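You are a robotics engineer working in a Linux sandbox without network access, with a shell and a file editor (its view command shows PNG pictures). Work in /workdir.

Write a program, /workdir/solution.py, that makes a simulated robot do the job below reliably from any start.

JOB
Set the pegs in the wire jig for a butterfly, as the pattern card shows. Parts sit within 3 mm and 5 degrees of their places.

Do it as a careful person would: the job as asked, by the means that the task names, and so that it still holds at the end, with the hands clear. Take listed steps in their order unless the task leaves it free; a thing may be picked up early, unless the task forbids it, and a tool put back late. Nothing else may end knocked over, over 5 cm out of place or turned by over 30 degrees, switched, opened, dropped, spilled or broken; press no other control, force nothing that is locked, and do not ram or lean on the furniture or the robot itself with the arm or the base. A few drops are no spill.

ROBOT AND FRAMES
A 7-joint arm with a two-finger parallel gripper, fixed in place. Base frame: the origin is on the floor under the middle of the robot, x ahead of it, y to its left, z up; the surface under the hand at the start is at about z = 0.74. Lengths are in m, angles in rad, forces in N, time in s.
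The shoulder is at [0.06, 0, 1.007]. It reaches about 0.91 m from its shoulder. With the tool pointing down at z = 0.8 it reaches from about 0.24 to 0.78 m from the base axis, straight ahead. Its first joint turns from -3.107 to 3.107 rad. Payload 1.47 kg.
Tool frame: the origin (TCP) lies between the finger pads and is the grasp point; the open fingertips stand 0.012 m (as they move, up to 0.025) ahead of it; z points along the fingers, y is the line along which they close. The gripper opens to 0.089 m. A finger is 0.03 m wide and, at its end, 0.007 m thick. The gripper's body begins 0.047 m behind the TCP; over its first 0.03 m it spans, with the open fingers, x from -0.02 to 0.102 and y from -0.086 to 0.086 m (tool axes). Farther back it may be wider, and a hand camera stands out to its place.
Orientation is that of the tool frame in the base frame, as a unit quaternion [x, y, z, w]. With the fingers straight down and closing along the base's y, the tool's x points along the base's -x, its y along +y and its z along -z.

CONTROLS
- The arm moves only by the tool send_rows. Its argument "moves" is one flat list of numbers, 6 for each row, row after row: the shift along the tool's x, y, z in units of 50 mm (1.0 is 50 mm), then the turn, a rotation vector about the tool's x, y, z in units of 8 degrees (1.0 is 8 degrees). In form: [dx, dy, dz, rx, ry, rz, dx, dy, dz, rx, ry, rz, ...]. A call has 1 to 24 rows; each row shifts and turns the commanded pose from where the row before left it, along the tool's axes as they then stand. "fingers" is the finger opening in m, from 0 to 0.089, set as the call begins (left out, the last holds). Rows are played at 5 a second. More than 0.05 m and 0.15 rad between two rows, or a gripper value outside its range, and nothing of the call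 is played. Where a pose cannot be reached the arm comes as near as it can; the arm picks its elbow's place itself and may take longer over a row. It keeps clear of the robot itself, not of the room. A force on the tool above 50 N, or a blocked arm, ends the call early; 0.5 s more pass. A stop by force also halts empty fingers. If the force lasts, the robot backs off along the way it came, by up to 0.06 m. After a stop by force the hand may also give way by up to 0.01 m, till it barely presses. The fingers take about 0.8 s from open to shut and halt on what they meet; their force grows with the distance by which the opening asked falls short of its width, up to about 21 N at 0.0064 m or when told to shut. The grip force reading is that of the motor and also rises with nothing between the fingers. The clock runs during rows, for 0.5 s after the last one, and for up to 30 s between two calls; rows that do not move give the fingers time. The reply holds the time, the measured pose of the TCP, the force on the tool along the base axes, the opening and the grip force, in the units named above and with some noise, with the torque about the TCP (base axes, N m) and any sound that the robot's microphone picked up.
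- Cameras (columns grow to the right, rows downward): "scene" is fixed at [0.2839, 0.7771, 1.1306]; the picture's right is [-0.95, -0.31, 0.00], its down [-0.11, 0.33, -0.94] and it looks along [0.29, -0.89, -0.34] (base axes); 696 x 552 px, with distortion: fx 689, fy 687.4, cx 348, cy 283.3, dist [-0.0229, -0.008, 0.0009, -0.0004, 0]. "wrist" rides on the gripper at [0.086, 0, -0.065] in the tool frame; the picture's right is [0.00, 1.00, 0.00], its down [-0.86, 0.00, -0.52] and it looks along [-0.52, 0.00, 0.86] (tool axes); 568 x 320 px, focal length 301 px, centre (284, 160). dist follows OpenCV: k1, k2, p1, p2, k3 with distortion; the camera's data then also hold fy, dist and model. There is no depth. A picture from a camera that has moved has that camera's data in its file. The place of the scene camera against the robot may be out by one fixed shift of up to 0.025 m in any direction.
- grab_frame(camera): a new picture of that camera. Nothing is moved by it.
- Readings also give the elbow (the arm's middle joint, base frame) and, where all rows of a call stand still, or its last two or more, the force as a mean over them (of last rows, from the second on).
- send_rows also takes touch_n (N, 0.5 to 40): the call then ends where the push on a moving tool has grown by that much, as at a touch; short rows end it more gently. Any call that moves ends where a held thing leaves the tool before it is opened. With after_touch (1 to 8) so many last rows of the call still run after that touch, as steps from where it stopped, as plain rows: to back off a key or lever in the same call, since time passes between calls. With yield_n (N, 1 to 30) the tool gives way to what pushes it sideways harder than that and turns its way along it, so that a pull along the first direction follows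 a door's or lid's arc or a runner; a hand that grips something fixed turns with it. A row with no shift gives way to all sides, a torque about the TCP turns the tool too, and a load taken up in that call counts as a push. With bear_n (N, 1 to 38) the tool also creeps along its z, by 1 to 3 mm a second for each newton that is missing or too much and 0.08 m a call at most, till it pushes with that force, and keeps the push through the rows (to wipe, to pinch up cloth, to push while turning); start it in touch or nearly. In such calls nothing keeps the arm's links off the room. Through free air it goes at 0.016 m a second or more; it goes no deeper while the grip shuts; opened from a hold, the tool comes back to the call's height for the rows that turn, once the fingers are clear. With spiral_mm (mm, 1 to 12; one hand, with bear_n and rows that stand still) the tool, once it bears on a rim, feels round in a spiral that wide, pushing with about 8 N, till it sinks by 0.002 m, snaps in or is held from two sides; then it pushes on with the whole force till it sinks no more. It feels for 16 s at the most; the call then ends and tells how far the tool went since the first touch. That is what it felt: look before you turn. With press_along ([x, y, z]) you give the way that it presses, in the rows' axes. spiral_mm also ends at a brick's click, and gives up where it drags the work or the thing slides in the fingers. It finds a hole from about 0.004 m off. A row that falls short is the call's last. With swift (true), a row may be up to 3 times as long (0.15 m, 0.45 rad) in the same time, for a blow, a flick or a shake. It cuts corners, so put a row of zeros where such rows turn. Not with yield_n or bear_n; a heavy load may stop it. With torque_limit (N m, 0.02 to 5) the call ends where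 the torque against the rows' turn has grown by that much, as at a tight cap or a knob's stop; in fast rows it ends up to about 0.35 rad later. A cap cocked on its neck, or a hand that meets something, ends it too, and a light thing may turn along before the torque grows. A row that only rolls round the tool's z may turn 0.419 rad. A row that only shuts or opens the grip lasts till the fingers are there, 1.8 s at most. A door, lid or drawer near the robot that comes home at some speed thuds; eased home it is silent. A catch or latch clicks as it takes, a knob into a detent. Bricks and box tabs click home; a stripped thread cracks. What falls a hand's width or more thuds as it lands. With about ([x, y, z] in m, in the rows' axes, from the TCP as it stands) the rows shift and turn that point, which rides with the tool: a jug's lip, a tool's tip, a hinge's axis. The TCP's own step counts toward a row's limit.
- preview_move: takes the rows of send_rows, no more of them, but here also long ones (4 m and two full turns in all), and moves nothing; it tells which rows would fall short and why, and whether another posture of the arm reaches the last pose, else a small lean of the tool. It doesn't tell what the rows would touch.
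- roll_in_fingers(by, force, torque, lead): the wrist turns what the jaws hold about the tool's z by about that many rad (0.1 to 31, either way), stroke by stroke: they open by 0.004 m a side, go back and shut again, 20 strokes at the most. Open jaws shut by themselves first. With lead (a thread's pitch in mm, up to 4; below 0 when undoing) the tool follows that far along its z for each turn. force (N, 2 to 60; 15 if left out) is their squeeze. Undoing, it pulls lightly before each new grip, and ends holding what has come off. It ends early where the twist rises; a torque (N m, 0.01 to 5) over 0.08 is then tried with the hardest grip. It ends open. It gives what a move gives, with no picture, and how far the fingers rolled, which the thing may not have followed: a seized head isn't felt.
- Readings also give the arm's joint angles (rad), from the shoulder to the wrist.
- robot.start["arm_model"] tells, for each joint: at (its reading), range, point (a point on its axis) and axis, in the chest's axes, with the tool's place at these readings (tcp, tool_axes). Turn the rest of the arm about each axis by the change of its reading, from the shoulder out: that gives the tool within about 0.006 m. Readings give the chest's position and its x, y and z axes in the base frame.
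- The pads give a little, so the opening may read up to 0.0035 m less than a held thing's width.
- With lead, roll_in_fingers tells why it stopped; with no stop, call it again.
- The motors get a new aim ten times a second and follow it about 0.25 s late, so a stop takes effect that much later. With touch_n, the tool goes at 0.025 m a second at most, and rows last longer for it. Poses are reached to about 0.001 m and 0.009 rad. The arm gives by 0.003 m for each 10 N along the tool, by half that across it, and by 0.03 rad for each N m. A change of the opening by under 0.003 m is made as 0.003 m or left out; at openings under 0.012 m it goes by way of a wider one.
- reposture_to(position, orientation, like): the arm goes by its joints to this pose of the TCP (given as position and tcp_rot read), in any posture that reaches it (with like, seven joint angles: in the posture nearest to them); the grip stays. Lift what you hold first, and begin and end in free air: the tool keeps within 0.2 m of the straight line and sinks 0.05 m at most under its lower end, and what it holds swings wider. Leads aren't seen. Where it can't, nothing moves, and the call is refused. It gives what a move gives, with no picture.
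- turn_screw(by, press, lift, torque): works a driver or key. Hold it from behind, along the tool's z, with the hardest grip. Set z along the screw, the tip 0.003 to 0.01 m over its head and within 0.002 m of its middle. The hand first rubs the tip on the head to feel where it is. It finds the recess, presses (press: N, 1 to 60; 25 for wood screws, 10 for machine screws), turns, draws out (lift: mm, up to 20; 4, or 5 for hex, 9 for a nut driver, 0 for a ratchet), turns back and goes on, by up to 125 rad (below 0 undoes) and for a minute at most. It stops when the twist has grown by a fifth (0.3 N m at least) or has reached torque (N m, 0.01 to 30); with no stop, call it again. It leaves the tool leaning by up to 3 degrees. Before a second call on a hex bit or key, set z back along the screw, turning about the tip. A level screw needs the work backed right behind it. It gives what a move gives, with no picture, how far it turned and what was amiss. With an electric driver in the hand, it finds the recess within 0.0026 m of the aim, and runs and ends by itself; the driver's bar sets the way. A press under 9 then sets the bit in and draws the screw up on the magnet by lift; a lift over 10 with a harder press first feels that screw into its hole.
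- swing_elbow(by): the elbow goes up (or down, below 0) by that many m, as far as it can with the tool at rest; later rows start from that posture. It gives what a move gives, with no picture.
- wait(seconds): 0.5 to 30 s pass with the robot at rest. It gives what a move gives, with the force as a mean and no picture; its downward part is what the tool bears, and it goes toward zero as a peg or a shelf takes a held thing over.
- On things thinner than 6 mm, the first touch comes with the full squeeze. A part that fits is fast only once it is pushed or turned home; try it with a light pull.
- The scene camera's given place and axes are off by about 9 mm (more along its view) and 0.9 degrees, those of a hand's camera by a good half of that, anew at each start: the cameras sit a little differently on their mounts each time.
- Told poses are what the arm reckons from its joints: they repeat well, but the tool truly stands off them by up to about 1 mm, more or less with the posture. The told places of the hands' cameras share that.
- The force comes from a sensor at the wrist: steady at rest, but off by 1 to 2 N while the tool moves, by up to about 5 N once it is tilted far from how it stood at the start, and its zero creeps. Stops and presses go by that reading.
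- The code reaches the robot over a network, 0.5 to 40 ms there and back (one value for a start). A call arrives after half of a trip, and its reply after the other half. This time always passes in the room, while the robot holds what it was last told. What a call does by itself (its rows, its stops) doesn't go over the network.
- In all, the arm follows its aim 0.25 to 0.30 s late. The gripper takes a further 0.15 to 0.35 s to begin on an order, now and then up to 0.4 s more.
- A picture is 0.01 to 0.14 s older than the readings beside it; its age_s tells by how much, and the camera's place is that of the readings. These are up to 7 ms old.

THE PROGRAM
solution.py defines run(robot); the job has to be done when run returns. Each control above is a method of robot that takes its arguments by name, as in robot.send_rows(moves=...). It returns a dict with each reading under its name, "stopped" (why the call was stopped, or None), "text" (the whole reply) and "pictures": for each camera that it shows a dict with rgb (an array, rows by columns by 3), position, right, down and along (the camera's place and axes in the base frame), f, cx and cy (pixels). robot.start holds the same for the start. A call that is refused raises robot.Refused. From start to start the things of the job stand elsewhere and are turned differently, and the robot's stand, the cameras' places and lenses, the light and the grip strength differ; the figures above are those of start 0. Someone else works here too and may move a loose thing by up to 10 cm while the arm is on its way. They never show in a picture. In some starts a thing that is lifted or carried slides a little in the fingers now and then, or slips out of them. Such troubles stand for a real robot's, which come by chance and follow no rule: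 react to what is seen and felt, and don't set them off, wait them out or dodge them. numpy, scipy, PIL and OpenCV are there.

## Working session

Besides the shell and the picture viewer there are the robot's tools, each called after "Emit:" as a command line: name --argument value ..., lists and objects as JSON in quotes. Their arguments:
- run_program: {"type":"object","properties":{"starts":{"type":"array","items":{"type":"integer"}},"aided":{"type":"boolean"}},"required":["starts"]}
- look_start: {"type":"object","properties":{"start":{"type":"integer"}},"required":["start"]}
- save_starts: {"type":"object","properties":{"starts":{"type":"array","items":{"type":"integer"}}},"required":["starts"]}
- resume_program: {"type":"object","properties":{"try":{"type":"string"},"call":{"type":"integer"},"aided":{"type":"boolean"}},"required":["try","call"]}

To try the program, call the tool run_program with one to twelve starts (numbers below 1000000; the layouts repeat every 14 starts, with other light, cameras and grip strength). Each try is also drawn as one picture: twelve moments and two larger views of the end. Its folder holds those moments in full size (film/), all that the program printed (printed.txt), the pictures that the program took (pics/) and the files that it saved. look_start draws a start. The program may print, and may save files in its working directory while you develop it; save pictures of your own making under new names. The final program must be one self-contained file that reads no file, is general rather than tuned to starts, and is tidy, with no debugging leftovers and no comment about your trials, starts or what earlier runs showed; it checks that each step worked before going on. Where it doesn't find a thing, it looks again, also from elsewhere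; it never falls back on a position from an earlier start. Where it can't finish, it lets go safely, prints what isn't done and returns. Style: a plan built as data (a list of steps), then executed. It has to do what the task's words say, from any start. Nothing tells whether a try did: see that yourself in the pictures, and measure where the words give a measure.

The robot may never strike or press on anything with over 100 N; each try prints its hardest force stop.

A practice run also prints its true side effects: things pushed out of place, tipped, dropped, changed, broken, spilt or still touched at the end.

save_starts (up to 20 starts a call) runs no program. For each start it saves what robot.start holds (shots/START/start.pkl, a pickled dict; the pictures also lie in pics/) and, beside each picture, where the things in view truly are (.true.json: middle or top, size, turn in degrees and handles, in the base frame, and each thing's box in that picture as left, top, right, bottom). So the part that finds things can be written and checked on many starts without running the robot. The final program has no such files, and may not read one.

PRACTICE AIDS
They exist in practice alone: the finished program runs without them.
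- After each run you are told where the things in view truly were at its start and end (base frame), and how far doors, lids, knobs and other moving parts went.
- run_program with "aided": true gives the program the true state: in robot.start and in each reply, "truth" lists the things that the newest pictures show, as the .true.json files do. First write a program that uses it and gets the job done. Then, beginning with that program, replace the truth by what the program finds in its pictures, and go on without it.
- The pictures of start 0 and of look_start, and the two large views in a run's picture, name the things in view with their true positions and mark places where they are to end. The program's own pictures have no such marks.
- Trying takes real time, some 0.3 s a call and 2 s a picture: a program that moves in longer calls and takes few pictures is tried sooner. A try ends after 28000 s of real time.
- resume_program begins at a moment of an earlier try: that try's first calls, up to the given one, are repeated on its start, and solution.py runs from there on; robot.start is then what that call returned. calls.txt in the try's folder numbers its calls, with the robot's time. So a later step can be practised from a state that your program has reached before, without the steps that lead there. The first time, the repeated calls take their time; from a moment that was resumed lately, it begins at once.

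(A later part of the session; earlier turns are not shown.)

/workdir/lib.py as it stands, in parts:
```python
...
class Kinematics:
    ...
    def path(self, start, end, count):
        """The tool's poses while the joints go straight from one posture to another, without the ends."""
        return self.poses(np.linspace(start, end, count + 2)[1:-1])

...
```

Emit:
run_program --starts '[200,201,202,203,204,205,206,207,208,209,210,211]'

```text
start 200: the program ran to its end; ended at 1185 s after 857 calls; force stops 0; side effects: none; picture: runs/039_start200/film.png
truly, at the start (base frame, m): wire jig middle [0.608, 0.03, 0.748], turned -90.0 degrees; yellow jig peg middle [0.616, 0.29, 0.763], turned -90.0 degrees; yellow jig peg middle [0.663, -0.128, 0.755], turned 103.0 degrees; blue jig peg middle [0.664, -0.23, 0.755], turned -178.0 degrees; blue jig peg middle [0.581, 0.411, 0.755], turned -78.0 degrees; red jig peg middle [0.656, 0.199, 0.755], turned -6.0 degrees; red jig peg middle [0.518, -0.317, 0.755], turned 119.0 degrees; red jig peg middle [0.658, 0.336, 0.748], turned -84.0 degrees; red jig peg middle [0.66, -0.349, 0.755], turned -70.0 degrees; black jig peg middle [0.539, 0.404, 0.755], turned 72.0 degrees; black jig peg middle [0.516, -0.134, 0.745], turned -101.0 degrees; black jig peg middle [0.569, 0.171, 0.755], turned -87.0 degrees; black jig peg middle [0.516, -0.203, 0.755], turned 51.0 degrees; black jig peg middle [0.523, 0.226, 0.755], turned 165.0 degrees; black jig peg middle [0.512, -0.261, 0.755], turned -178.0 degrees; dark peg block middle [0.588, -0.23, 0.749], turned -90.0 degrees
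truly, at the end (base frame, m): wire jig middle [0.608, 0.03, 0.748], turned -90.0 degrees; yellow jig peg middle [0.63, 0.096, 0.761], turned -122.0 degrees; yellow jig peg middle [0.63, -0.036, 0.761], turned 82.0 degrees; blue jig peg middle [0.564, 0.075, 0.761], turned -160.0 degrees; blue jig peg middle [0.564, -0.013, 0.761], turned -16.0 degrees; red jig peg middle [0.586, 0.118, 0.761], turned -19.0 degrees; red jig peg middle [0.542, 0.03, 0.761], turned 124.0 degrees; red jig peg middle [0.586, -0.058, 0.761], turned -146.0 degrees; red jig peg middle [0.63, 0.03, 0.761], turned -31.0 degrees; black jig peg middle [0.608, 0.008, 0.761], turned -12.0 degrees; black jig peg middle [0.674, 0.118, 0.761], turned 47.0 degrees; black jig peg middle [0.608, 0.052, 0.761], turned -112.0 degrees; black jig peg middle [0.674, 0.053, 0.761], turned 56.0 degrees; black jig peg middle [0.674, 0.008, 0.761], turned 109.0 degrees; black jig peg middle [0.674, -0.058, 0.761], turned -175.0 degrees; pattern card middle [0.834, 0.056, 0.873], turned -90.0 degrees
Looking again: the arm was stopped on its way (the held thing left the tool; the commanded pose is now the measured one).
Looking again: the black peg isn't rightly between the fingers.
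All pegs stand in the jig as the card shows.

start 201: the program ran to its end; ended at 1049 s after 733 calls; force stops 0; side effects: none; picture: runs/039_start201/film.png
truly, at the start (base frame, m): wire jig middle [0.558, 0.04, 0.748], turned 180.0 degrees; yellow jig peg middle [0.603, 0.178, 0.755], turned -130.0 degrees; yellow jig peg middle [0.658, -0.159, 0.754], turned 154.0 degrees; blue jig peg middle [0.694, -0.292, 0.755], turned -10.0 degrees; blue jig peg middle [0.604, 0.419, 0.752], turned 5.0 degrees; red jig peg middle [0.503, 0.326, 0.748], turned -98.0 degrees; red jig peg middle [0.568, -0.348, 0.755], turned -161.0 degrees; red jig peg middle [0.513, 0.199, 0.748], turned -89.0 degrees; red jig peg middle [0.513, -0.165, 0.755], turned 108.0 degrees; black jig peg middle [0.664, 0.322, 0.755], turned 56.0 degrees; black jig peg middle [0.568, -0.119, 0.755], turned 101.0 degrees; black jig peg middle [0.665, 0.278, 0.755], turned -135.0 degrees; black jig peg middle [0.518, -0.223, 0.745], turned 88.0 degrees; black jig peg middle [0.515, 0.269, 0.755], turned 97.0 degrees; black jig peg middle [0.614, -0.109, 0.755], turned 173.0 degrees; dark peg block middle [0.588, -0.23, 0.749], turned -90.0 degrees
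truly, at the end (base frame, m): wire jig middle [0.558, 0.04, 0.748], turned 180.0 degrees; yellow jig peg middle [0.492, 0.018, 0.761], turned -49.0 degrees; yellow jig peg middle [0.624, 0.018, 0.761], turned 126.0 degrees; blue jig peg middle [0.514, 0.084, 0.761], turned 138.0 degrees; blue jig peg middle [0.602, 0.084, 0.761], turned -94.0 degrees; red jig peg middle [0.47, 0.062, 0.761], turned -59.0 degrees; red jig peg middle [0.558, 0.018, 0.761], turned -159.0 degrees; red jig peg middle [0.646, 0.062, 0.761], turned -33.0 degrees; red jig peg middle [0.558, 0.106, 0.761], turned 170.0 degrees; black jig peg middle [0.646, -0.026, 0.761], turned 60.0 degrees; black jig peg middle [0.536, 0.04, 0.761], turned 115.0 degrees; black jig peg middle [0.536, -0.026, 0.761], turned -143.0 degrees; black jig peg middle [0.47, -0.026, 0.761], turned 19.0 degrees; black jig peg middle [0.58, -0.026, 0.761], turned 37.0 degrees; black jig peg middle [0.58, 0.04, 0.761], turned -156.0 degrees; pale peg block middle [0.588, 0.29, 0.749], turned -90.0 degrees
All pegs stand in the jig as the card shows.

start 202: the program ran to its end; ended at 1231 s after 913 calls; force stops 0; side effects: none; picture: runs/039_start202/film.png
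truly, at the start (base frame, m): wire jig middle [0.658, -0.02, 0.748], turned -90.0 degrees; yellow jig peg middle [0.666, 0.24, 0.763], turned -90.0 degrees; yellow jig peg middle [0.567, -0.389, 0.755], turned -169.0 degrees; blue jig peg middle [0.566, -0.283, 0.755], turned -36.0 degrees; blue jig peg middle [0.712, 0.2, 0.755], turned -73.0 degrees; red jig peg middle [0.638, 0.125, 0.748], turned 173.0 degrees; red jig peg middle [0.693, -0.158, 0.755], turned 30.0 degrees; red jig peg middle [0.713, 0.29, 0.755], turned 44.0 degrees; red jig peg middle [0.567, -0.228, 0.748], turned 92.0 degrees; black jig peg middle [0.565, 0.227, 0.755], turned 166.0 degrees; black jig peg middle [0.708, -0.229, 0.745], turned -87.0 degrees; black jig peg middle [0.69, 0.355, 0.745], turned -2.0 degrees; black jig peg middle [0.568, -0.324, 0.755], turned 75.0 degrees; black jig peg middle [0.714, 0.337, 0.755], turned 167.0 degrees; black jig peg middle [0.578, -0.162, 0.755], turned -84.0 degrees; dark peg block middle [0.638, -0.28, 0.749], turned -90.0 degrees
truly, at the end (base frame, m): wire jig middle [0.658, -0.02, 0.748], turned -90.0 degrees; yellow jig peg middle [0.68, -0.086, 0.761], turned -142.0 degrees; yellow jig peg middle [0.68, 0.046, 0.761], turned -107.0 degrees; blue jig peg middle [0.614, -0.064, 0.761], turned 23.0 degrees; blue jig peg middle [0.614, 0.024, 0.761], turned -143.0 degrees; red jig peg middle [0.592, -0.02, 0.761], turned 141.0 degrees; red jig peg middle [0.68, -0.019, 0.761], turned 35.0 degrees; red jig peg middle [0.636, 0.069, 0.761], turned -178.0 degrees; red jig peg middle [0.636, -0.108, 0.761], turned -72.0 degrees; black jig peg middle [0.658, -0.042, 0.761], turned -179.0 degrees; black jig peg middle [0.724, 0.068,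 0.761], turned -46.0 degrees; black jig peg middle [0.724, -0.108, 0.761], turned 145.0 degrees; black jig peg middle [0.724, 0.002, 0.761], turned 131.0 degrees; black jig peg middle [0.724, -0.042, 0.761], turned 125.0 degrees; black jig peg middle [0.658, 0.003, 0.761], turned -55.0 degrees; pattern card middle [0.907, 0.002, 0.873], turned -82.0 degrees
Looking again: the red peg isn't rightly between the fingers.
Looking again: the black peg isn't rightly between the fingers.
All pegs stand in the jig as the card shows.

start 203: the program ran to its end; ended at 888 s after 637 calls; force stops 0; side effects: none; picture: runs/039_start203/film.png
truly, at the start (base frame, m): wire jig middle [0.658, -0.02, 0.748], turned -90.0 degrees; yellow jig peg middle [0.666, 0.24, 0.763], turned -90.0 degrees; yellow jig peg middle [0.707, -0.178, 0.754], turned 83.0 degrees; blue jig peg middle [0.666, -0.34, 0.763], turned -90.0 degrees; blue jig peg middle [0.758, 0.32, 0.755], turned -5.0 degrees; red jig peg middle [0.608, 0.315, 0.763], turned -90.0 degrees; red jig peg middle [0.711, -0.401, 0.755], turned -99.0 degrees; red jig peg middle [0.562, 0.215, 0.755], turned -70.0 degrees; red jig peg middle [0.715, -0.311, 0.755], turned 171.0 degrees; black jig peg middle [0.605, 0.36, 0.745], turned 172.0 degrees; black jig peg middle [0.564, -0.284, 0.755], turned 13.0 degrees; black jig peg middle [0.576, 0.337, 0.755], turned -5.0 degrees; black jig peg middle [0.563, -0.235, 0.755], turned 141.0 degrees; black jig peg middle [0.709, 0.269, 0.755], turned -4.0 degrees; black jig peg middle [0.712, -0.254, 0.755], turned -170.0 degrees; dark peg block middle [0.638, -0.28, 0.749], turned -90.0 degrees
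truly, at the end (base frame, m): wire jig middle [0.658, -0.02, 0.748], turned -90.0 degrees; yellow jig peg middle [0.68, 0.046, 0.761], turned -120.0 degrees; yellow jig peg middle [0.68, -0.086, 0.761], turned 64.0 degrees; blue jig peg middle [0.614, 0.024, 0.761], turned -69.0 degrees; blue jig peg middle [0.614, -0.064, 0.761], turned 36.0 degrees; red jig peg middle [0.636, 0.068, 0.761], turned -120.0 degrees; red jig peg middle [0.68, -0.02, 0.761], turned -101.0 degrees; red jig peg middle [0.636, -0.108, 0.761], turned -122.0 degrees; red jig peg middle [0.592, -0.02, 0.761], turned -134.0 degrees; black jig peg middle [0.724, -0.108, 0.761], turned 84.0 degrees; black jig peg middle [0.724, -0.042, 0.761], turned 22.0 degrees; black jig peg middle [0.724, 0.069, 0.761], turned -19.0 degrees; black jig peg middle [0.658, 0.002, 0.761], turned 130.0 degrees; black jig peg middle [0.658, -0.042, 0.761], turned -101.0 degrees; black jig peg middle [0.724, 0.002, 0.761], turned -144.0 degrees; pale peg block middle [0.637, 0.24, 0.749], turned -90.0 degrees
All pegs stand in the jig as the card shows.

start 204: the program ran to its end; ended at 867 s after 619 calls; force stops 0; side effects: none; picture: runs/039_start204/film.png
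truly, at the start (base frame, m): wire jig middle [0.708, 0.03, 0.748], turned -90.0 degrees; yellow jig peg middle [0.668, 0.177, 0.755], turned -151.0 degrees; yellow jig peg middle [0.617, -0.352, 0.755], turned 112.0 degrees; blue jig peg middle [0.613, -0.169, 0.755], turned -28.0 degrees; blue jig peg middle [0.713, 0.44, 0.755], turned 124.0 degrees; red jig peg middle [0.761, 0.176, 0.755], turned -32.0 degrees; red jig peg middle [0.612, -0.265, 0.755], turned 107.0 degrees; red jig peg middle [0.616, 0.224, 0.755], turned -92.0 degrees; red jig peg middle [0.618, -0.297, 0.755], turned 89.0 degrees; black jig peg middle [0.614, 0.406, 0.755], turned 152.0 degrees; black jig peg middle [0.746, -0.35, 0.755], turned 32.0 degrees; black jig peg middle [0.726, 0.18, 0.755], turned 173.0 degrees; black jig peg middle [0.664, -0.351, 0.755], turned -103.0 degrees; black jig peg middle [0.764, 0.22, 0.755], turned -17.0 degrees; black jig peg middle [0.724, -0.111, 0.755], turned 86.0 degrees; pale peg block middle [0.688, 0.29, 0.749], turned -90.0 degrees
truly, at the end (base frame, m): wire jig middle [0.708, 0.03, 0.748], turned -90.0 degrees; yellow jig peg middle [0.73, 0.096, 0.761], turned -160.0 degrees; yellow jig peg middle [0.73, -0.036, 0.761], turned 162.0 degrees; blue jig peg middle [0.664, 0.074, 0.761], turned 1.0 degrees; blue jig peg middle [0.664, -0.013, 0.761], turned 176.0 degrees; red jig peg middle [0.686, -0.057, 0.761], turned -97.0 degrees; red jig peg middle [0.686, 0.118, 0.761], turned 96.0 degrees; red jig peg middle [0.73, 0.03, 0.761], turned 86.0 degrees; red jig peg middle [0.642, 0.03, 0.761], turned 91.0 degrees; black jig peg middle [0.774, 0.009, 0.761], turned 153.0 degrees; black jig peg middle [0.774, 0.118, 0.761], turned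 72.0 degrees; black jig peg middle [0.774, -0.057, 0.761], turned 76.0 degrees; black jig peg middle [0.708, 0.008, 0.761], turned -64.0 degrees; black jig peg middle [0.774, 0.052, 0.761], turned -39.0 degrees; black jig peg middle [0.708, 0.052, 0.761], turned 112.0 degrees; pale peg block middle [0.688, 0.29, 0.749], turned -90.0 degrees
All pegs stand in the jig as the card shows.

start 205: the program ran to its end; ended at 927 s after 679 calls; force stops 0; side effects: none; picture: runs/039_start205/film.png
truly, at the start (base frame, m): wire jig middle [0.658, -0.02, 0.748], turned -90.0 degrees; yellow jig peg middle [0.652, 0.118, 0.754], turned -20.0 degrees; yellow jig peg middle [0.705, -0.23, 0.755], turned -138.0 degrees; blue jig peg middle [0.714, -0.305, 0.752], turned -65.0 degrees; blue jig peg middle [0.709, 0.353, 0.755], turned -146.0 degrees; red jig peg middle [0.608, 0.315, 0.763], turned -90.0 degrees; red jig peg middle [0.562, -0.226, 0.755], turned 99.0 degrees; red jig peg middle [0.714, 0.133, 0.755], turned -157.0 degrees; red jig peg middle [0.612, -0.392, 0.755], turned -123.0 degrees; black jig peg middle [0.565, 0.337, 0.755], turned -41.0 degrees; black jig peg middle [0.71, -0.374, 0.755], turned -24.0 degrees; black jig peg middle [0.562, 0.143, 0.755], turned -116.0 degrees; black jig peg middle [0.696, -0.162, 0.755], turned 146.0 degrees; black jig peg middle [0.563, 0.26, 0.755], turned -7.0 degrees; black jig peg middle [0.66, -0.159, 0.755], turned -74.0 degrees; dark peg block middle [0.638, -0.28, 0.749], turned -90.0 degrees
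truly, at the end (base frame, m): wire jig middle [0.658, -0.02, 0.748], turned -90.0 degrees; yellow jig peg middle [0.68, 0.047, 0.761], turned -30.0 degrees; yellow jig peg middle [0.68, -0.086, 0.761], turned 12.0 degrees; blue jig peg middle [0.614, -0.064, 0.761], turned -86.0 degrees; blue jig peg middle [0.614, 0.024, 0.761], turned -133.0 degrees; red jig peg middle [0.592, -0.02, 0.761], turned -153.0 degrees; red jig peg middle [0.636, -0.107, 0.761], turned 122.0 degrees; red jig peg middle [0.636, 0.069, 0.761], turned -171.0 degrees; red jig peg middle [0.68, -0.019, 0.761], turned -31.0 degrees; black jig peg middle [0.724, -0.041, 0.761], turned -107.0 degrees; black jig peg middle [0.724, -0.107, 0.761], turned 20.0 degrees; black jig peg middle [0.724, 0.068, 0.761], turned -123.0 degrees; black jig peg middle [0.658, 0.002, 0.761], turned 148.0 degrees; black jig peg middle [0.724, 0.002, 0.761], turned -18.0 degrees; black jig peg middle [0.658, -0.041, 0.761], turned -61.0 degrees; pattern card middle [0.9, 0.034, 0.873], turned -94.0 degrees
Looking again: the yellow peg isn't rightly between the fingers.
All pegs stand in the jig as the card shows.

start 206: the program ran to its end; ended at 858 s after 609 calls; force stops 0; side effects: none; picture: runs/039_start206/film.png
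truly, at the start (base frame, m): wire jig middle [0.608, 0.13, 0.748], turned -90.0 degrees; yellow jig peg middle [0.616, 0.39, 0.763], turned -90.0 degrees; yellow jig peg middle [0.512, -0.169, 0.754], turned 17.0 degrees; blue jig peg middle [0.661, -0.018, 0.755], turned 112.0 degrees; blue jig peg middle [0.597, 0.508, 0.755], turned -10.0 degrees; red jig peg middle [0.513, 0.373, 0.755], turned 3.0 degrees; red jig peg middle [0.664, -0.133, 0.755], turned 6.0 degrees; red jig peg middle [0.512, 0.441, 0.755], turned -65.0 degrees; red jig peg middle [0.574, -0.003, 0.748], turned 123.0 degrees; black jig peg middle [0.639, 0.271, 0.755], turned -43.0 degrees; black jig peg middle [0.512, -0.227, 0.755], turned 23.0 degrees; black jig peg middle [0.511, 0.501, 0.755], turned 111.0 degrees; black jig peg middle [0.662, -0.243, 0.755], turned -109.0 degrees; black jig peg middle [0.637, 0.509, 0.755], turned -19.0 degrees; black jig peg middle [0.526, -0.033, 0.755], turned -41.0 degrees
truly, at the end (base frame, m): wire jig middle [0.608, 0.13, 0.748], turned -90.0 degrees; yellow jig peg middle [0.63, 0.196, 0.761], turned -123.0 degrees; yellow jig peg middle [0.63, 0.064, 0.761], turned -4.0 degrees; blue jig peg middle [0.564, 0.086, 0.761], turned 104.0 degrees; blue jig peg middle [0.564, 0.174, 0.761], turned 4.0 degrees; red jig peg middle [0.542, 0.13, 0.761], turned -20.0 degrees; red jig peg middle [0.586, 0.042, 0.761], turned 37.0 degrees; red jig peg middle [0.586, 0.218, 0.761], turned -101.0 degrees; red jig peg middle [0.63, 0.13, 0.761], turned -156.0 degrees; black jig peg middle [0.608, 0.152, 0.761], turned -38.0 degrees; black jig peg middle [0.608, 0.108, 0.761], turned 67.0 degrees; black jig peg middle [0.674, 0.108, 0.761], turned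 100.0 degrees; black jig peg middle [0.674, 0.152, 0.761], turned -64.0 degrees; black jig peg middle [0.674, 0.042, 0.761], turned -25.0 degrees; black jig peg middle [0.674, 0.218, 0.761], turned -133.0 degrees; pattern card middle [0.85, 0.139, 0.873], turned -84.0 degrees
All pegs stand in the jig as the card shows.

start 207: the program ran to its end; ended at 1075 s after 752 calls; force stops 0; side effects: none; picture: runs/039_start207/film.png
truly, at the start (base frame, m): wire jig middle [0.597, 0.157, 0.748], turned -8.0 degrees; yellow jig peg middle [0.704, 0.349, 0.755], turned 40.0 degrees; yellow jig peg middle [0.587, -0.242, 0.755], turned -104.0 degrees; blue jig peg middle [0.713, -0.124, 0.755], turned 162.0 degrees; blue jig peg middle [0.528, 0.297, 0.755], turned 4.0 degrees; red jig peg middle [0.628, 0.511, 0.748], turned 179.0 degrees; red jig peg middle [0.564, -0.134, 0.755], turned -178.0 degrees; red jig peg middle [0.662, 0.51, 0.755], turned 72.0 degrees; red jig peg middle [0.666, -0.13, 0.763], turned -90.0 degrees; black jig peg middle [0.562, 0.471, 0.755], turned -87.0 degrees; black jig peg middle [0.582, -0.012, 0.755], turned -66.0 degrees; black jig peg middle [0.567, 0.41, 0.755], turned 12.0 degrees; black jig peg middle [0.715, -0.026, 0.745], turned 107.0 degrees; black jig peg middle [0.564, 0.377, 0.755], turned -100.0 degrees; black jig peg middle [0.568, -0.058, 0.745], turned -89.0 degrees
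truly, at the end (base frame, m): wire jig middle [0.596, 0.157, 0.748], turned -8.0 degrees; yellow jig peg middle [0.665, 0.169, 0.761], turned 35.0 degrees; yellow jig peg middle [0.534, 0.188, 0.761], turned 3.0 degrees; blue jig peg middle [0.547, 0.119, 0.761], turned -162.0 degrees; blue jig peg middle [0.634, 0.107, 0.761], turned -51.0 degrees; red jig peg middle [0.68, 0.122, 0.761], turned -150.0 degrees; red jig peg middle [0.506, 0.148, 0.761], turned -147.0 degrees; red jig peg middle [0.6, 0.179, 0.761], turned 73.0 degrees; red jig peg middle [0.587, 0.092, 0.761], turned -40.0 degrees; black jig peg middle [0.584, 0.225, 0.761], turned -139.0 degrees; black jig peg middle [0.618, 0.154, 0.761], turned -32.0 degrees; black jig peg middle [0.628, 0.219, 0.761], turned 6.0 degrees; black jig peg middle [0.519, 0.235, 0.761], turned 77.0 degrees; black jig peg middle [0.575, 0.16, 0.761], turned -108.0 degrees; black jig peg middle [0.693, 0.21, 0.761], turned 93.0 degrees; pale peg block middle [0.638, 0.39, 0.749], turned -90.0 degrees
Looking again: a blue peg isn't where it was.
All pegs stand in the jig as the card shows.

start 208: the program ran to its end; ended at 841 s after 623 calls; force stops 0; side effects: none; picture: runs/039_start208/film.png
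truly, at the start (base frame, m): wire jig middle [0.658, 0.08, 0.748], turned -90.0 degrees; yellow jig peg middle [0.666, 0.34, 0.763], turned -90.0 degrees; yellow jig peg middle [0.544, -0.149, 0.758], turned -85.0 degrees; blue jig peg middle [0.666, -0.24, 0.763], turned -90.0 degrees; blue jig peg middle [0.686, 0.497, 0.755], turned 51.0 degrees; red jig peg middle [0.562, 0.351, 0.755], turned 139.0 degrees; red jig peg middle [0.714, -0.279, 0.755], turned -128.0 degrees; red jig peg middle [0.694, 0.221, 0.755], turned 76.0 degrees; red jig peg middle [0.572, -0.264, 0.755], turned 1.0 degrees; black jig peg middle [0.568, 0.279, 0.755], turned -159.0 degrees; black jig peg middle [0.563, -0.074, 0.755], turned -151.0 degrees; black jig peg middle [0.61, 0.455, 0.755], turned -153.0 degrees; black jig peg middle [0.57, -0.227, 0.755], turned 33.0 degrees; black jig peg middle [0.653, 0.223, 0.755], turned 176.0 degrees; pale peg block middle [0.638, 0.34, 0.749], turned -90.0 degrees; dark peg block middle [0.638, -0.18, 0.749], turned -90.0 degrees
truly, at the end (base frame, m): wire jig middle [0.658, 0.08, 0.748], turned -90.0 degrees; yellow jig peg middle [0.68, 0.146, 0.761], turned -123.0 degrees; yellow jig peg middle [0.68, 0.014, 0.761], turned 168.0 degrees; blue jig peg middle [0.614, 0.124, 0.761], turned -29.0 degrees; blue jig peg middle [0.614, 0.037, 0.761], turned -103.0 degrees; red jig peg middle [0.636, 0.168, 0.761], turned 116.0 degrees; red jig peg middle [0.636, -0.008, 0.761], turned -124.0 degrees; red jig peg middle [0.68, 0.08, 0.761], turned 97.0 degrees; red jig peg middle [0.592, 0.08, 0.761], turned 46.0 degrees; black jig peg middle [0.724, 0.103, 0.761], turned 144.0 degrees; black jig peg middle [0.658, 0.058, 0.761],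 turned -110.0 degrees; black jig peg middle [0.724, 0.168, 0.761], turned 169.0 degrees; black jig peg middle [0.724, 0.058, 0.761], turned 111.0 degrees; black jig peg middle [0.658, 0.103, 0.761], turned 163.0 degrees; black jig peg middle [0.724, -0.007, 0.761], turned 25.0 degrees; pattern card middle [0.895, 0.085, 0.873], turned -83.0 degrees
All pegs stand in the jig as the card shows.

start 209: the program ran to its end; ended at 812 s after 575 calls; force stops 0; side effects: none; picture: runs/039_start209/film.png
truly, at the start (base frame, m): wire jig middle [0.708, -0.02, 0.748], turned -90.0 degrees; yellow jig peg middle [0.748, 0.361, 0.755], turned -92.0 degrees; yellow jig peg middle [0.716, -0.22, 0.763], turned -90.0 degrees; blue jig peg middle [0.6, -0.315, 0.752], turned 92.0 degrees; blue jig peg middle [0.764, 0.233, 0.755], turned -113.0 degrees; red jig peg middle [0.614, 0.282, 0.755], turned -177.0 degrees; red jig peg middle [0.661, -0.169, 0.755], turned -8.0 degrees; red jig peg middle [0.695, 0.126, 0.755], turned -121.0 degrees; red jig peg middle [0.716, -0.28, 0.763], turned -90.0 degrees; black jig peg middle [0.657, 0.128, 0.755], turned 168.0 degrees; black jig peg middle [0.616, -0.235, 0.755], turned -64.0 degrees; black jig peg middle [0.612, 0.124, 0.755], turned -172.0 degrees; black jig peg middle [0.666, -0.4, 0.755], turned 4.0 degrees; black jig peg middle [0.678, 0.357, 0.755], turned 1.0 degrees; black jig peg middle [0.701, -0.158, 0.755], turned 84.0 degrees; dark peg block middle [0.688, -0.28, 0.749], turned -90.0 degrees
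truly, at the end (base frame, m): wire jig middle [0.708, -0.02, 0.748], turned -90.0 degrees; yellow jig peg middle [0.73, 0.046, 0.761], turned -83.0 degrees; yellow jig peg middle [0.73, -0.086, 0.761], turned -78.0 degrees; blue jig peg middle [0.664, -0.064, 0.761], turned -117.0 degrees; blue jig peg middle [0.664, 0.024, 0.761], turned -151.0 degrees; red jig peg middle [0.642, -0.02, 0.761], turned -162.0 degrees; red jig peg middle [0.686, -0.108, 0.761], turned 63.0 degrees; red jig peg middle [0.686, 0.068, 0.761], turned -66.0 degrees; red jig peg middle [0.73, -0.02, 0.761], turned 35.0 degrees; black jig peg middle [0.774, -0.042, 0.761], turned -172.0 degrees; black jig peg middle [0.774, 0.002, 0.761], turned -68.0 degrees; black jig peg middle [0.708, 0.002, 0.761], turned -172.0 degrees; black jig peg middle [0.774, 0.068, 0.761], turned 70.0 degrees; black jig peg middle [0.774, -0.108, 0.761], turned -58.0 degrees; black jig peg middle [0.708, -0.042, 0.761], turned 98.0 degrees; pattern card middle [0.962, 0.09, 0.873], turned -89.0 degrees
All pegs stand in the jig as the card shows.

start 210: the program ran to its end; ended at 897 s after 625 calls; force stops 0; side effects: none; picture: runs/039_start210/film.png
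truly, at the start (base frame, m): wire jig middle [0.575, 0.012, 0.748], turned -172.0 degrees; yellow jig peg middle [0.654, 0.235, 0.755], turned -58.0 degrees; yellow jig peg middle [0.613, -0.392, 0.755], turned 173.0 degrees; blue jig peg middle [0.625, -0.158, 0.755], turned -51.0 degrees; blue jig peg middle [0.545, 0.357, 0.755], turned -50.0 degrees; red jig peg middle [0.649, 0.35, 0.755], turned 117.0 degrees; red jig peg middle [0.663, -0.276, 0.755], turned 52.0 degrees; red jig peg middle [0.616, 0.18, 0.763], turned -90.0 degrees; red jig peg middle [0.518, -0.274, 0.748], turned 87.0 degrees; black jig peg middle [0.513, 0.313, 0.755], turned 140.0 degrees; black jig peg middle [0.518, -0.241, 0.755], turned -126.0 degrees; black jig peg middle [0.518, 0.223, 0.745], turned 93.0 degrees; black jig peg middle [0.518, -0.354, 0.745], turned 89.0 degrees; black jig peg middle [0.661, 0.174, 0.755], turned 23.0 degrees; black jig peg middle [0.518, -0.311, 0.755], turned -21.0 degrees; pale peg block middle [0.588, 0.24, 0.749], turned -90.0 degrees
truly, at the end (base frame, m): wire jig middle [0.575, 0.012, 0.748], turned -172.0 degrees; yellow jig peg middle [0.513, -0.019, 0.761], turned -83.0 degrees; yellow jig peg middle [0.643, -0.001, 0.761], turned 138.0 degrees; blue jig peg middle [0.612, 0.062, 0.761], turned -24.0 degrees; blue jig peg middle [0.525, 0.049, 0.761], turned -110.0 degrees; red jig peg middle [0.578, -0.01, 0.761], turned 102.0 degrees; red jig peg middle [0.566, 0.077, 0.761], turned 89.0 degrees; red jig peg middle [0.659, 0.046, 0.761], turned -105.0 degrees; red jig peg middle [0.484, 0.021, 0.761], turned -109.0 degrees; black jig peg middle [0.553, 0.009, 0.761], turned 83.0 degrees; black jig peg middle [0.597, 0.015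, 0.761], turned 151.0 degrees; black jig peg middle [0.671, -0.042, 0.761], turned -113.0 degrees; black jig peg middle [0.497, -0.066, 0.761], turned -80.0 degrees; black jig peg middle [0.562, -0.057, 0.761], turned -6.0 degrees; black jig peg middle [0.605, -0.05, 0.761], turned -4.0 degrees; pale peg block middle [0.587, 0.241, 0.749], turned -90.0 degrees
All pegs stand in the jig as the card shows.

start 211: the program ran to its end; ended at 829 s after 604 calls; force stops 0; side effects: none; picture: runs/039_start211/film.png
truly, at the start (base frame, m): wire jig middle [0.616, 0.05, 0.748], turned -4.0 degrees; yellow jig peg middle [0.719, 0.248, 0.754], turned -16.0 degrees; yellow jig peg middle [0.694, -0.112, 0.754], turned 102.0 degrees; blue jig peg middle [0.666, -0.29, 0.763], turned -90.0 degrees; blue jig peg middle [0.642, 0.403, 0.755], turned 12.0 degrees; red jig peg middle [0.693, 0.412, 0.755], turned 108.0 degrees; red jig peg middle [0.713, -0.289, 0.755], turned -153.0 degrees; red jig peg middle [0.566, 0.364, 0.755], turned 20.0 degrees; red jig peg middle [0.568, -0.219, 0.755], turned -55.0 degrees; black jig peg middle [0.567, 0.261, 0.745], turned -102.0 degrees; black jig peg middle [0.608, -0.155, 0.763], turned -90.0 degrees; black jig peg middle [0.585, 0.169, 0.745], turned -176.0 degrees; black jig peg middle [0.71, -0.328, 0.755], turned 55.0 degrees; black jig peg middle [0.712, 0.36, 0.755], turned -25.0 degrees; black jig peg middle [0.563, -0.128, 0.755], turned -131.0 degrees
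truly, at the end (base frame, m): wire jig middle [0.616, 0.05, 0.748], turned -4.0 degrees; yellow jig peg middle [0.552, 0.077, 0.761], turned -91.0 degrees; yellow jig peg middle [0.683, 0.067, 0.761], turned 95.0 degrees; blue jig peg middle [0.656, 0.003, 0.761], turned -66.0 degrees; blue jig peg middle [0.569, 0.009, 0.761], turned -18.0 degrees; red jig peg middle [0.618, 0.072, 0.761], turned 138.0 degrees; red jig peg middle [0.702, 0.022, 0.761], turned -135.0 degrees; red jig peg middle [0.526, 0.035, 0.761], turned -44.0 degrees; red jig peg middle [0.611, -0.016, 0.761], turned -23.0 degrees; black jig peg middle [0.709, 0.109, 0.761], turned 42.0 degrees; black jig peg middle [0.599, 0.118, 0.761], turned -53.0 degrees; black jig peg middle [0.594, 0.052, 0.761], turned 158.0 degrees; black jig peg middle [0.643, 0.114, 0.761], turned 116.0 degrees; black jig peg middle [0.533, 0.123, 0.761], turned -90.0 degrees; black jig peg middle [0.638, 0.048, 0.761], turned -101.0 degrees; pale peg block middle [0.638, 0.29, 0.749], turned -90.0 degrees
All pegs stand in the jig as the card shows.
```

```bash
cd /workdir; ls runs/039_start200 runs/039_start200/film; ls runs/039_start200/pics | head -5; ls runs/039_start200/pics | wc -l; head -c 1500 runs/039_start200/printed.txt; echo; head -5 runs/039_start200/calls.txt | cut -c1-300
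```

```text
runs/039_start200:
calls.txt
film
film.png
pics
printed.txt
solution.py

runs/039_start200/film:
00_0s.png
01_34s.png
02_81s.png
03_117s.png
04_183s.png
05_281s.png
06_386s.png
07_587s.png
08_686s.png
09_828s.png
10_1017s.png
11_1185s.png
000_scene.json
000_scene.png
000_wrist.json
000_wrist.png
012_wrist.json
310
Looking again: the arm was stopped on its way (the held thing left the tool; the commanded pose is now the measured one).
Looking again: the black peg isn't rightly between the fingers.
All pegs stand in the jig as the card shows.

1 1.2 s send_rows
2 2.6 s reposture_to
3 4.1 s reposture_to
4 5.5 s reposture_to
5 7.0 s reposture_to
```

View /workdir/runs/039_start207/film.png

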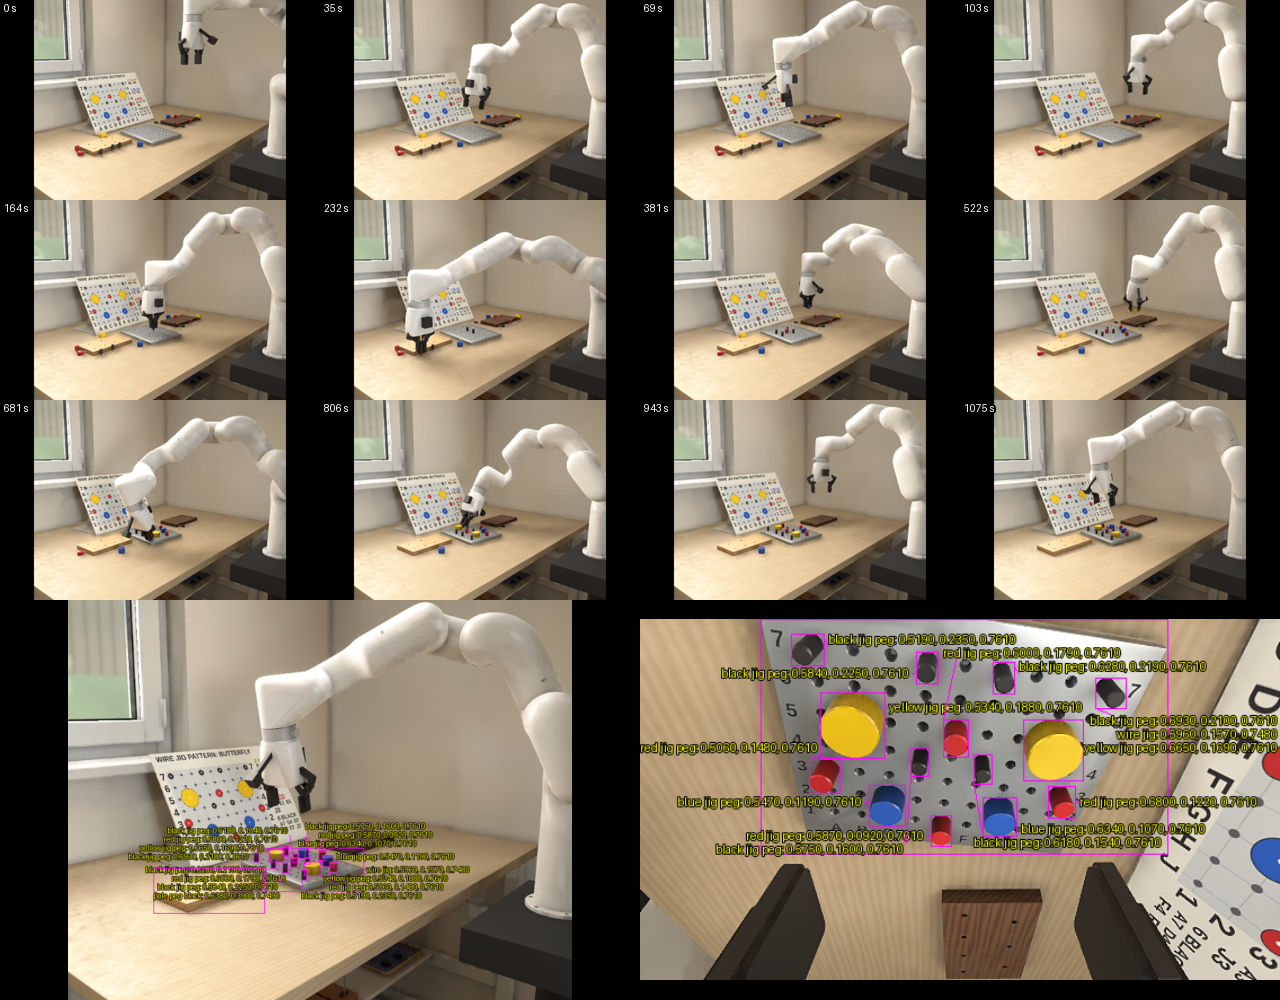

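```bash
cd /workdir && cat > t_end039.py <<'EOF'
import numpy as np
from scipy.optimize import linear_sum_assignment
P = {"y": "B5 H5", "u": "C2 G2", "r": "A3 E1 E5 J3", "k": "A7 D4 D7 F4 F7 J7"}
E = {
200: ((.608,.03,-90), ".63 .096 .63 -.036 .564 .075 .564 -.013 .586 .118 .542 .03 .586 -.058 .63 .03 .608 .008 .674 .118 .608 .052 .674 .053 .674 .008 .674 -.058"),
201: ((.558,.04,180), ".492 .018 .624 .018 .514 .084 .602 .084 .47 .062 .558 .018 .646 .062 .558 .106 .646 -.026 .536 .04 .536 -.026 .47 -.026 .58 -.026 .58 .04"),
202: ((.658,-.02,-90), ".68 -.086 .68 .046 .614 -.064 .614 .024 .592 -.02 .68 -.019 .636 .069 .636 -.108 .658 -.042 .724 .068 .724 -.108 .724 .002 .724 -.042 .658 .003"),
203: ((.658,-.02,-90), ".68 .046 .68 -.086 .614 .024 .614 -.064 .636 .068 .68 -.02 .636 -.108 .592 -.02 .724 -.108 .724 -.042 .724 .069 .658 .002 .658 -.042 .724 .002"),
204: ((.708,.03,-90), ".73 .096 .73 -.036 .664 .074 .664 -.013 .686 -.057 .686 .118 .73 .03 .642 .03 .774 .009 .774 .118 .774 -.057 .708 .008 .774 .052 .708 .052"),
205: ((.658,-.02,-90), ".68 .047 .68 -.086 .614 -.064 .614 .024 .592 -.02 .636 -.107 .636 .069 .68 -.019 .724 -.041 .724 -.107 .724 .068 .658 .002 .724 .002 .658 -.041"),
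206: ((.608,.13,-90), ".63 .196 .63 .064 .564 .086 .564 .174 .542 .13 .586 .042 .586 .218 .63 .13 .608 .152 .608 .108 .674 .108 .674 .152 .674 .042 .674 .218"),
207: ((.596,.157,-8), ".665 .169 .534 .188 .547 .119 .634 .107 .68 .122 .506 .148 .6 .179 .587 .092 .584 .225 .618 .154 .628 .219 .519 .235 .575 .16 .693 .21"),
208: ((.658,.08,-90), ".68 .146 .68 .014 .614 .124 .614 .037 .636 .168 .636 -.008 .68 .08 .592 .08 .724 .103 .658 .058 .724 .168 .724 .058 .658 .103 .724 -.007"),
209: ((.708,-.02,-90), ".73 .046 .73 -.086 .664 -.064 .664 .024 .642 -.02 .686 -.108 .686 .068 .73 -.02 .774 -.042 .774 .002 .708 .002 .774 .068 .774 -.108 .708 -.042"),
210: ((.575,.012,-172), ".513 -.019 .643 -.001 .612 .062 .525 .049 .578 -.01 .566 .077 .659 .046 .484 .021 .553 .009 .597 .015 .671 -.042 .497 -.066 .562 -.057 .605 -.05"),
211: ((.616,.05,-4), ".552 .077 .683 .067 .656 .003 .569 .009 .618 .072 .702 .022 .526 .035 .611 -.016 .709 .109 .599 .118 .594 .052 .643 .114 .533 .123 .638 .048"),
}
for s, ((x, y, yaw), txt) in E.items():
    got = np.array(txt.split(), float).reshape(-1, 2) @ [1, 1j]
    i, worst = 0, 0
    for c, holes in P.items():
        want = np.array([complex("ABCDEFGHJ".index(h[0]) - 4, int(h[1]) - 4) for h in holes.split()]) * .022 * np.exp(1j * np.radians(yaw)) + complex(x, y)
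        d = np.abs(got[i:i + len(want), None] - want); i += len(want)
        worst = max(worst, d[linear_sum_assignment(d)].max())
    print(s, len(got), f"worst {worst * 1000:.1f} mm")
EOF
python3 t_end039.py; for s in 200 202 205 207; do echo == $s; grep -vE "send_rows$|reposture_to$|grab_frame$" runs/039_start$s/calls.txt | cut -c1-200 | head -20; done
```

```text
200 14 worst 1.0 mm
201 14 worst 0.0 mm
202 14 worst 1.0 mm
203 14 worst 1.0 mm
204 14 worst 1.0 mm
205 14 worst 1.0 mm
206 14 worst 0.0 mm
207 14 worst 1.1 mm
208 14 worst 1.0 mm
209 14 worst 0.0 mm
210 14 worst 1.0 mm
211 14 worst 1.1 mm
== 200
203 276.3 s wait
204 277.3 s wait
392 532.3 s wait
393 533.3 s wait
== 202
273 363.9 s wait
274 364.9 s wait
716 970.9 s wait
717 971.9 s wait
== 205
481 654.5 s wait
482 655.5 s wait
== 207
593 870.2 s wait
594 871.2 s wait
```

View /workdir/runs/039_start202/film.png

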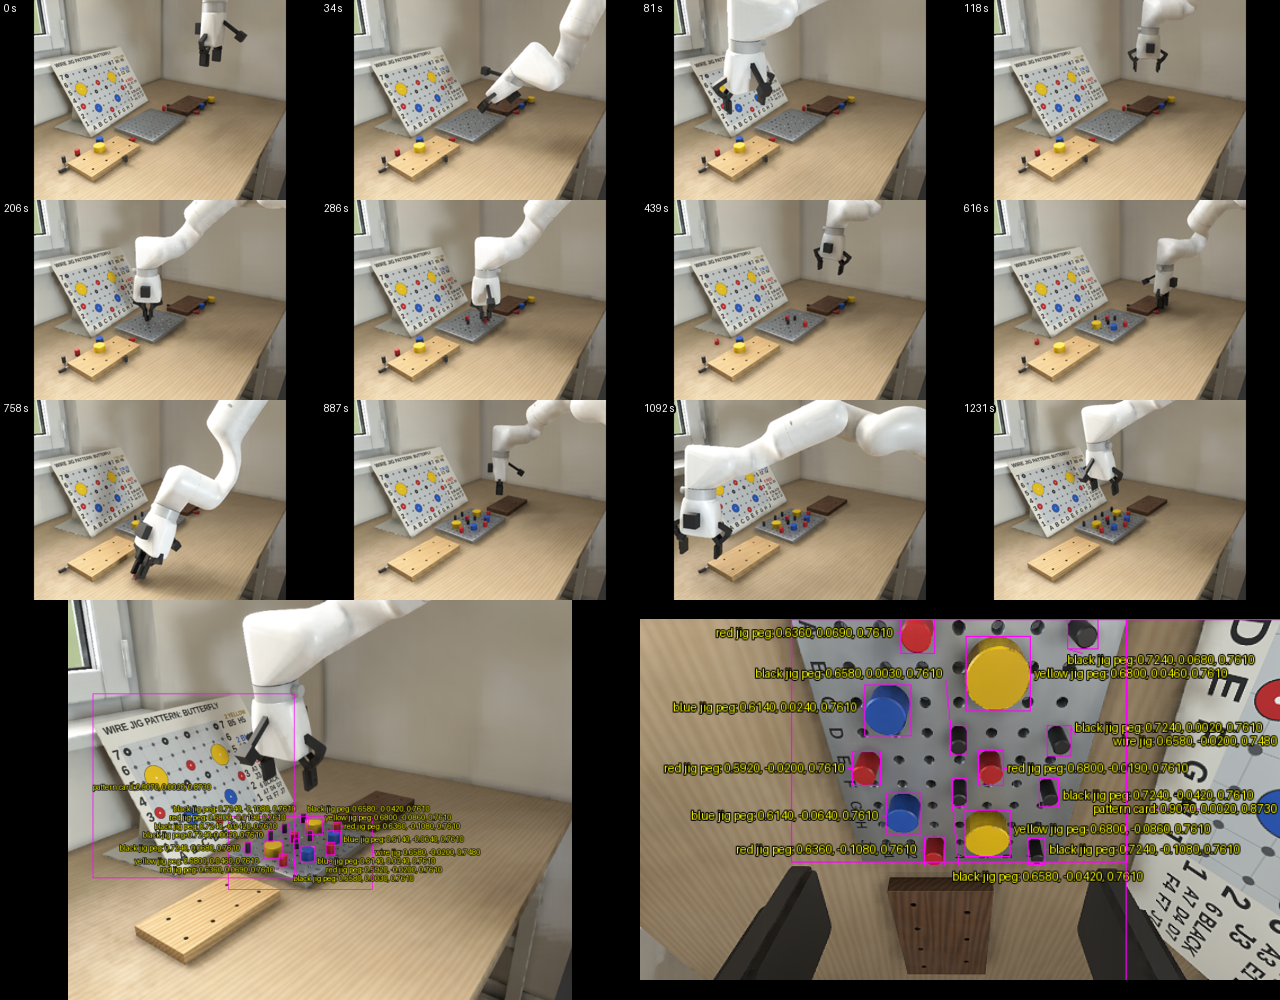

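```bash
cd /workdir && cat > t_around.py <<'EOF'
import sys, glob, os, re
from PIL import Image, ImageDraw
run, out = sys.argv[1], sys.argv[2]
rows = []
for spec in sys.argv[3:]:
    s, c = spec.split(":"); c = int(c)
    d = f"runs/{run}_start{s}"
    fs = sorted(glob.glob(d + "/pics/*_wrist.png"), key=lambda f: int(os.path.basename(f).split("_")[0]))
    ns = [int(os.path.basename(f).split("_")[0]) for f in fs]
    before = [(n, f) for n, f in zip(ns, fs) if n < c][-2:]
    after = [(n, f) for n, f in zip(ns, fs) if n > c][:1]
    rows.append((s, before + after))
W, H = 568, 320
im = Image.new("RGB", (3 * W, H * len(rows)))
for r, (s, items) in enumerate(rows):
    for i, (n, f) in enumerate(items):
        p = Image.open(f).convert("RGB"); ImageDraw.Draw(p).text((4, 4), f"{s} #{n}", fill=(255, 0, 255))
        im.paste(p, (i * W, r * H))
im.save(out)
EOF
ls runs/039_start200/pics | grep png | sed -n 30,50p | tr '\n' ' '; echo; sed -n 188,206p runs/039_start200/calls.txt | tr '\n' ';'; echo; sed -n 378,394p runs/039_start200/calls.txt | tr '\n' ';'; echo; sed -n 258,275p runs/039_start202/calls.txt | tr '\n' ';'; echo; sed -n 700,718p runs/039_start202/calls.txt | tr '\n' ';'; echo;  sed -n 466,483p runs/039_start205/calls.txt | tr '\n' ';'; echo; sed -n 580,595p runs/039_start207/calls.txt | tr '\n' ';'; python3 t_around.py 039 /tmp/a1.png 200:203 200:392 202:273; python3 t_around.py 039 /tmp/a2.png 202:716 205:481 207:593
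```

```text
150_wrist.png 158_wrist.png 167_wrist.png 173_wrist.png 178_wrist.png 185_wrist.png 194_wrist.png 204_wrist.png 215_wrist.png 219_wrist.png 228_wrist.png 246_wrist.png 252_wrist.png 261_wrist.png 267_wrist.png 271_wrist.png 279_wrist.png 283_wrist.png 286_wrist.png 290_wrist.png 297_wrist.png 
188 256.9 s reposture_to;189 258.2 s reposture_to;190 259.6 s reposture_to;191 261.0 s reposture_to;192 262.3 s reposture_to;193 263.7 s reposture_to;194 265.1 s reposture_to;195 266.4 s reposture_to;196 266.8 s grab_frame;197 268.7 s send_rows;198 269.5 s send_rows;199 271.0 s send_rows;200 272.8 s send_rows;201 273.9 s send_rows;202 275.3 s reposture_to;203 276.3 s wait;204 277.3 s wait;205 278.2 s send_rows;206 278.9 s send_rows;
378 515.0 s reposture_to;379 515.4 s grab_frame;380 517.1 s reposture_to;381 518.4 s reposture_to;382 519.7 s reposture_to;383 521.0 s reposture_to;384 522.3 s reposture_to;385 523.6 s reposture_to;386 524.0 s grab_frame;387 526.1 s send_rows;388 526.9 s send_rows;389 528.4 s send_rows;390 530.2 s send_rows;391 531.3 s send_rows;392 532.3 s wait;393 533.3 s wait;394 534.0 s send_rows;
258 343.0 s grab_frame;259 345.6 s reposture_to;260 347.0 s reposture_to;261 348.4 s reposture_to;262 349.8 s reposture_to;263 351.2 s reposture_to;264 351.5 s grab_frame;265 353.4 s send_rows;266 354.2 s send_rows;267 355.7 s send_rows;268 357.5 s send_rows;269 359.0 s send_rows;270 359.9 s send_rows;271 360.8 s send_rows;272 362.9 s send_rows;273 363.9 s wait;274 364.9 s wait;275 365.8 s send_rows;
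700 952.3 s reposture_to;701 953.7 s reposture_to;702 954.0 s grab_frame;703 955.7 s reposture_to;704 957.1 s reposture_to;705 957.4 s grab_frame;706 959.3 s send_rows;707 960.1 s send_rows;708 961.6 s send_rows;709 963.1 s send_rows;710 964.1 s send_rows;711 965.3 s reposture_to;712 966.7 s reposture_to;713 967.0 s grab_frame;714 967.8 s send_rows;715 969.9 s send_rows;716 970.9 s wait;717 971.9 s wait;718 972.8 s send_rows;
466 633.7 s reposture_to;467 635.0 s reposture_to;468 635.2 s grab_frame;469 637.0 s reposture_to;470 638.3 s reposture_to;471 639.7 s reposture_to;472 640.0 s grab_frame;473 644.7 s reposture_to;474 646.1 s reposture_to;475 646.4 s grab_frame;476 648.1 s send_rows;477 648.9 s send_rows;478 650.4 s send_rows;479 652.2 s send_rows;480 653.5 s send_rows;481 654.5 s wait;482 655.5 s wait;483 657.0 s send_rows;
580 855.0 s send_rows;581 855.9 s send_rows;582 856.8 s send_rows;583 858.7 s send_rows;584 859.0 s grab_frame;585 860.6 s reposture_to;586 861.8 s reposture_to;587 863.0 s reposture_to;588 864.2 s reposture_to;589 864.5 s grab_frame;590 866.2 s reposture_to;591 867.5 s reposture_to;592 867.8 s grab_frame;593 870.2 s wait;594 871.2 s wait;595 872.0 s send_rows;
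```

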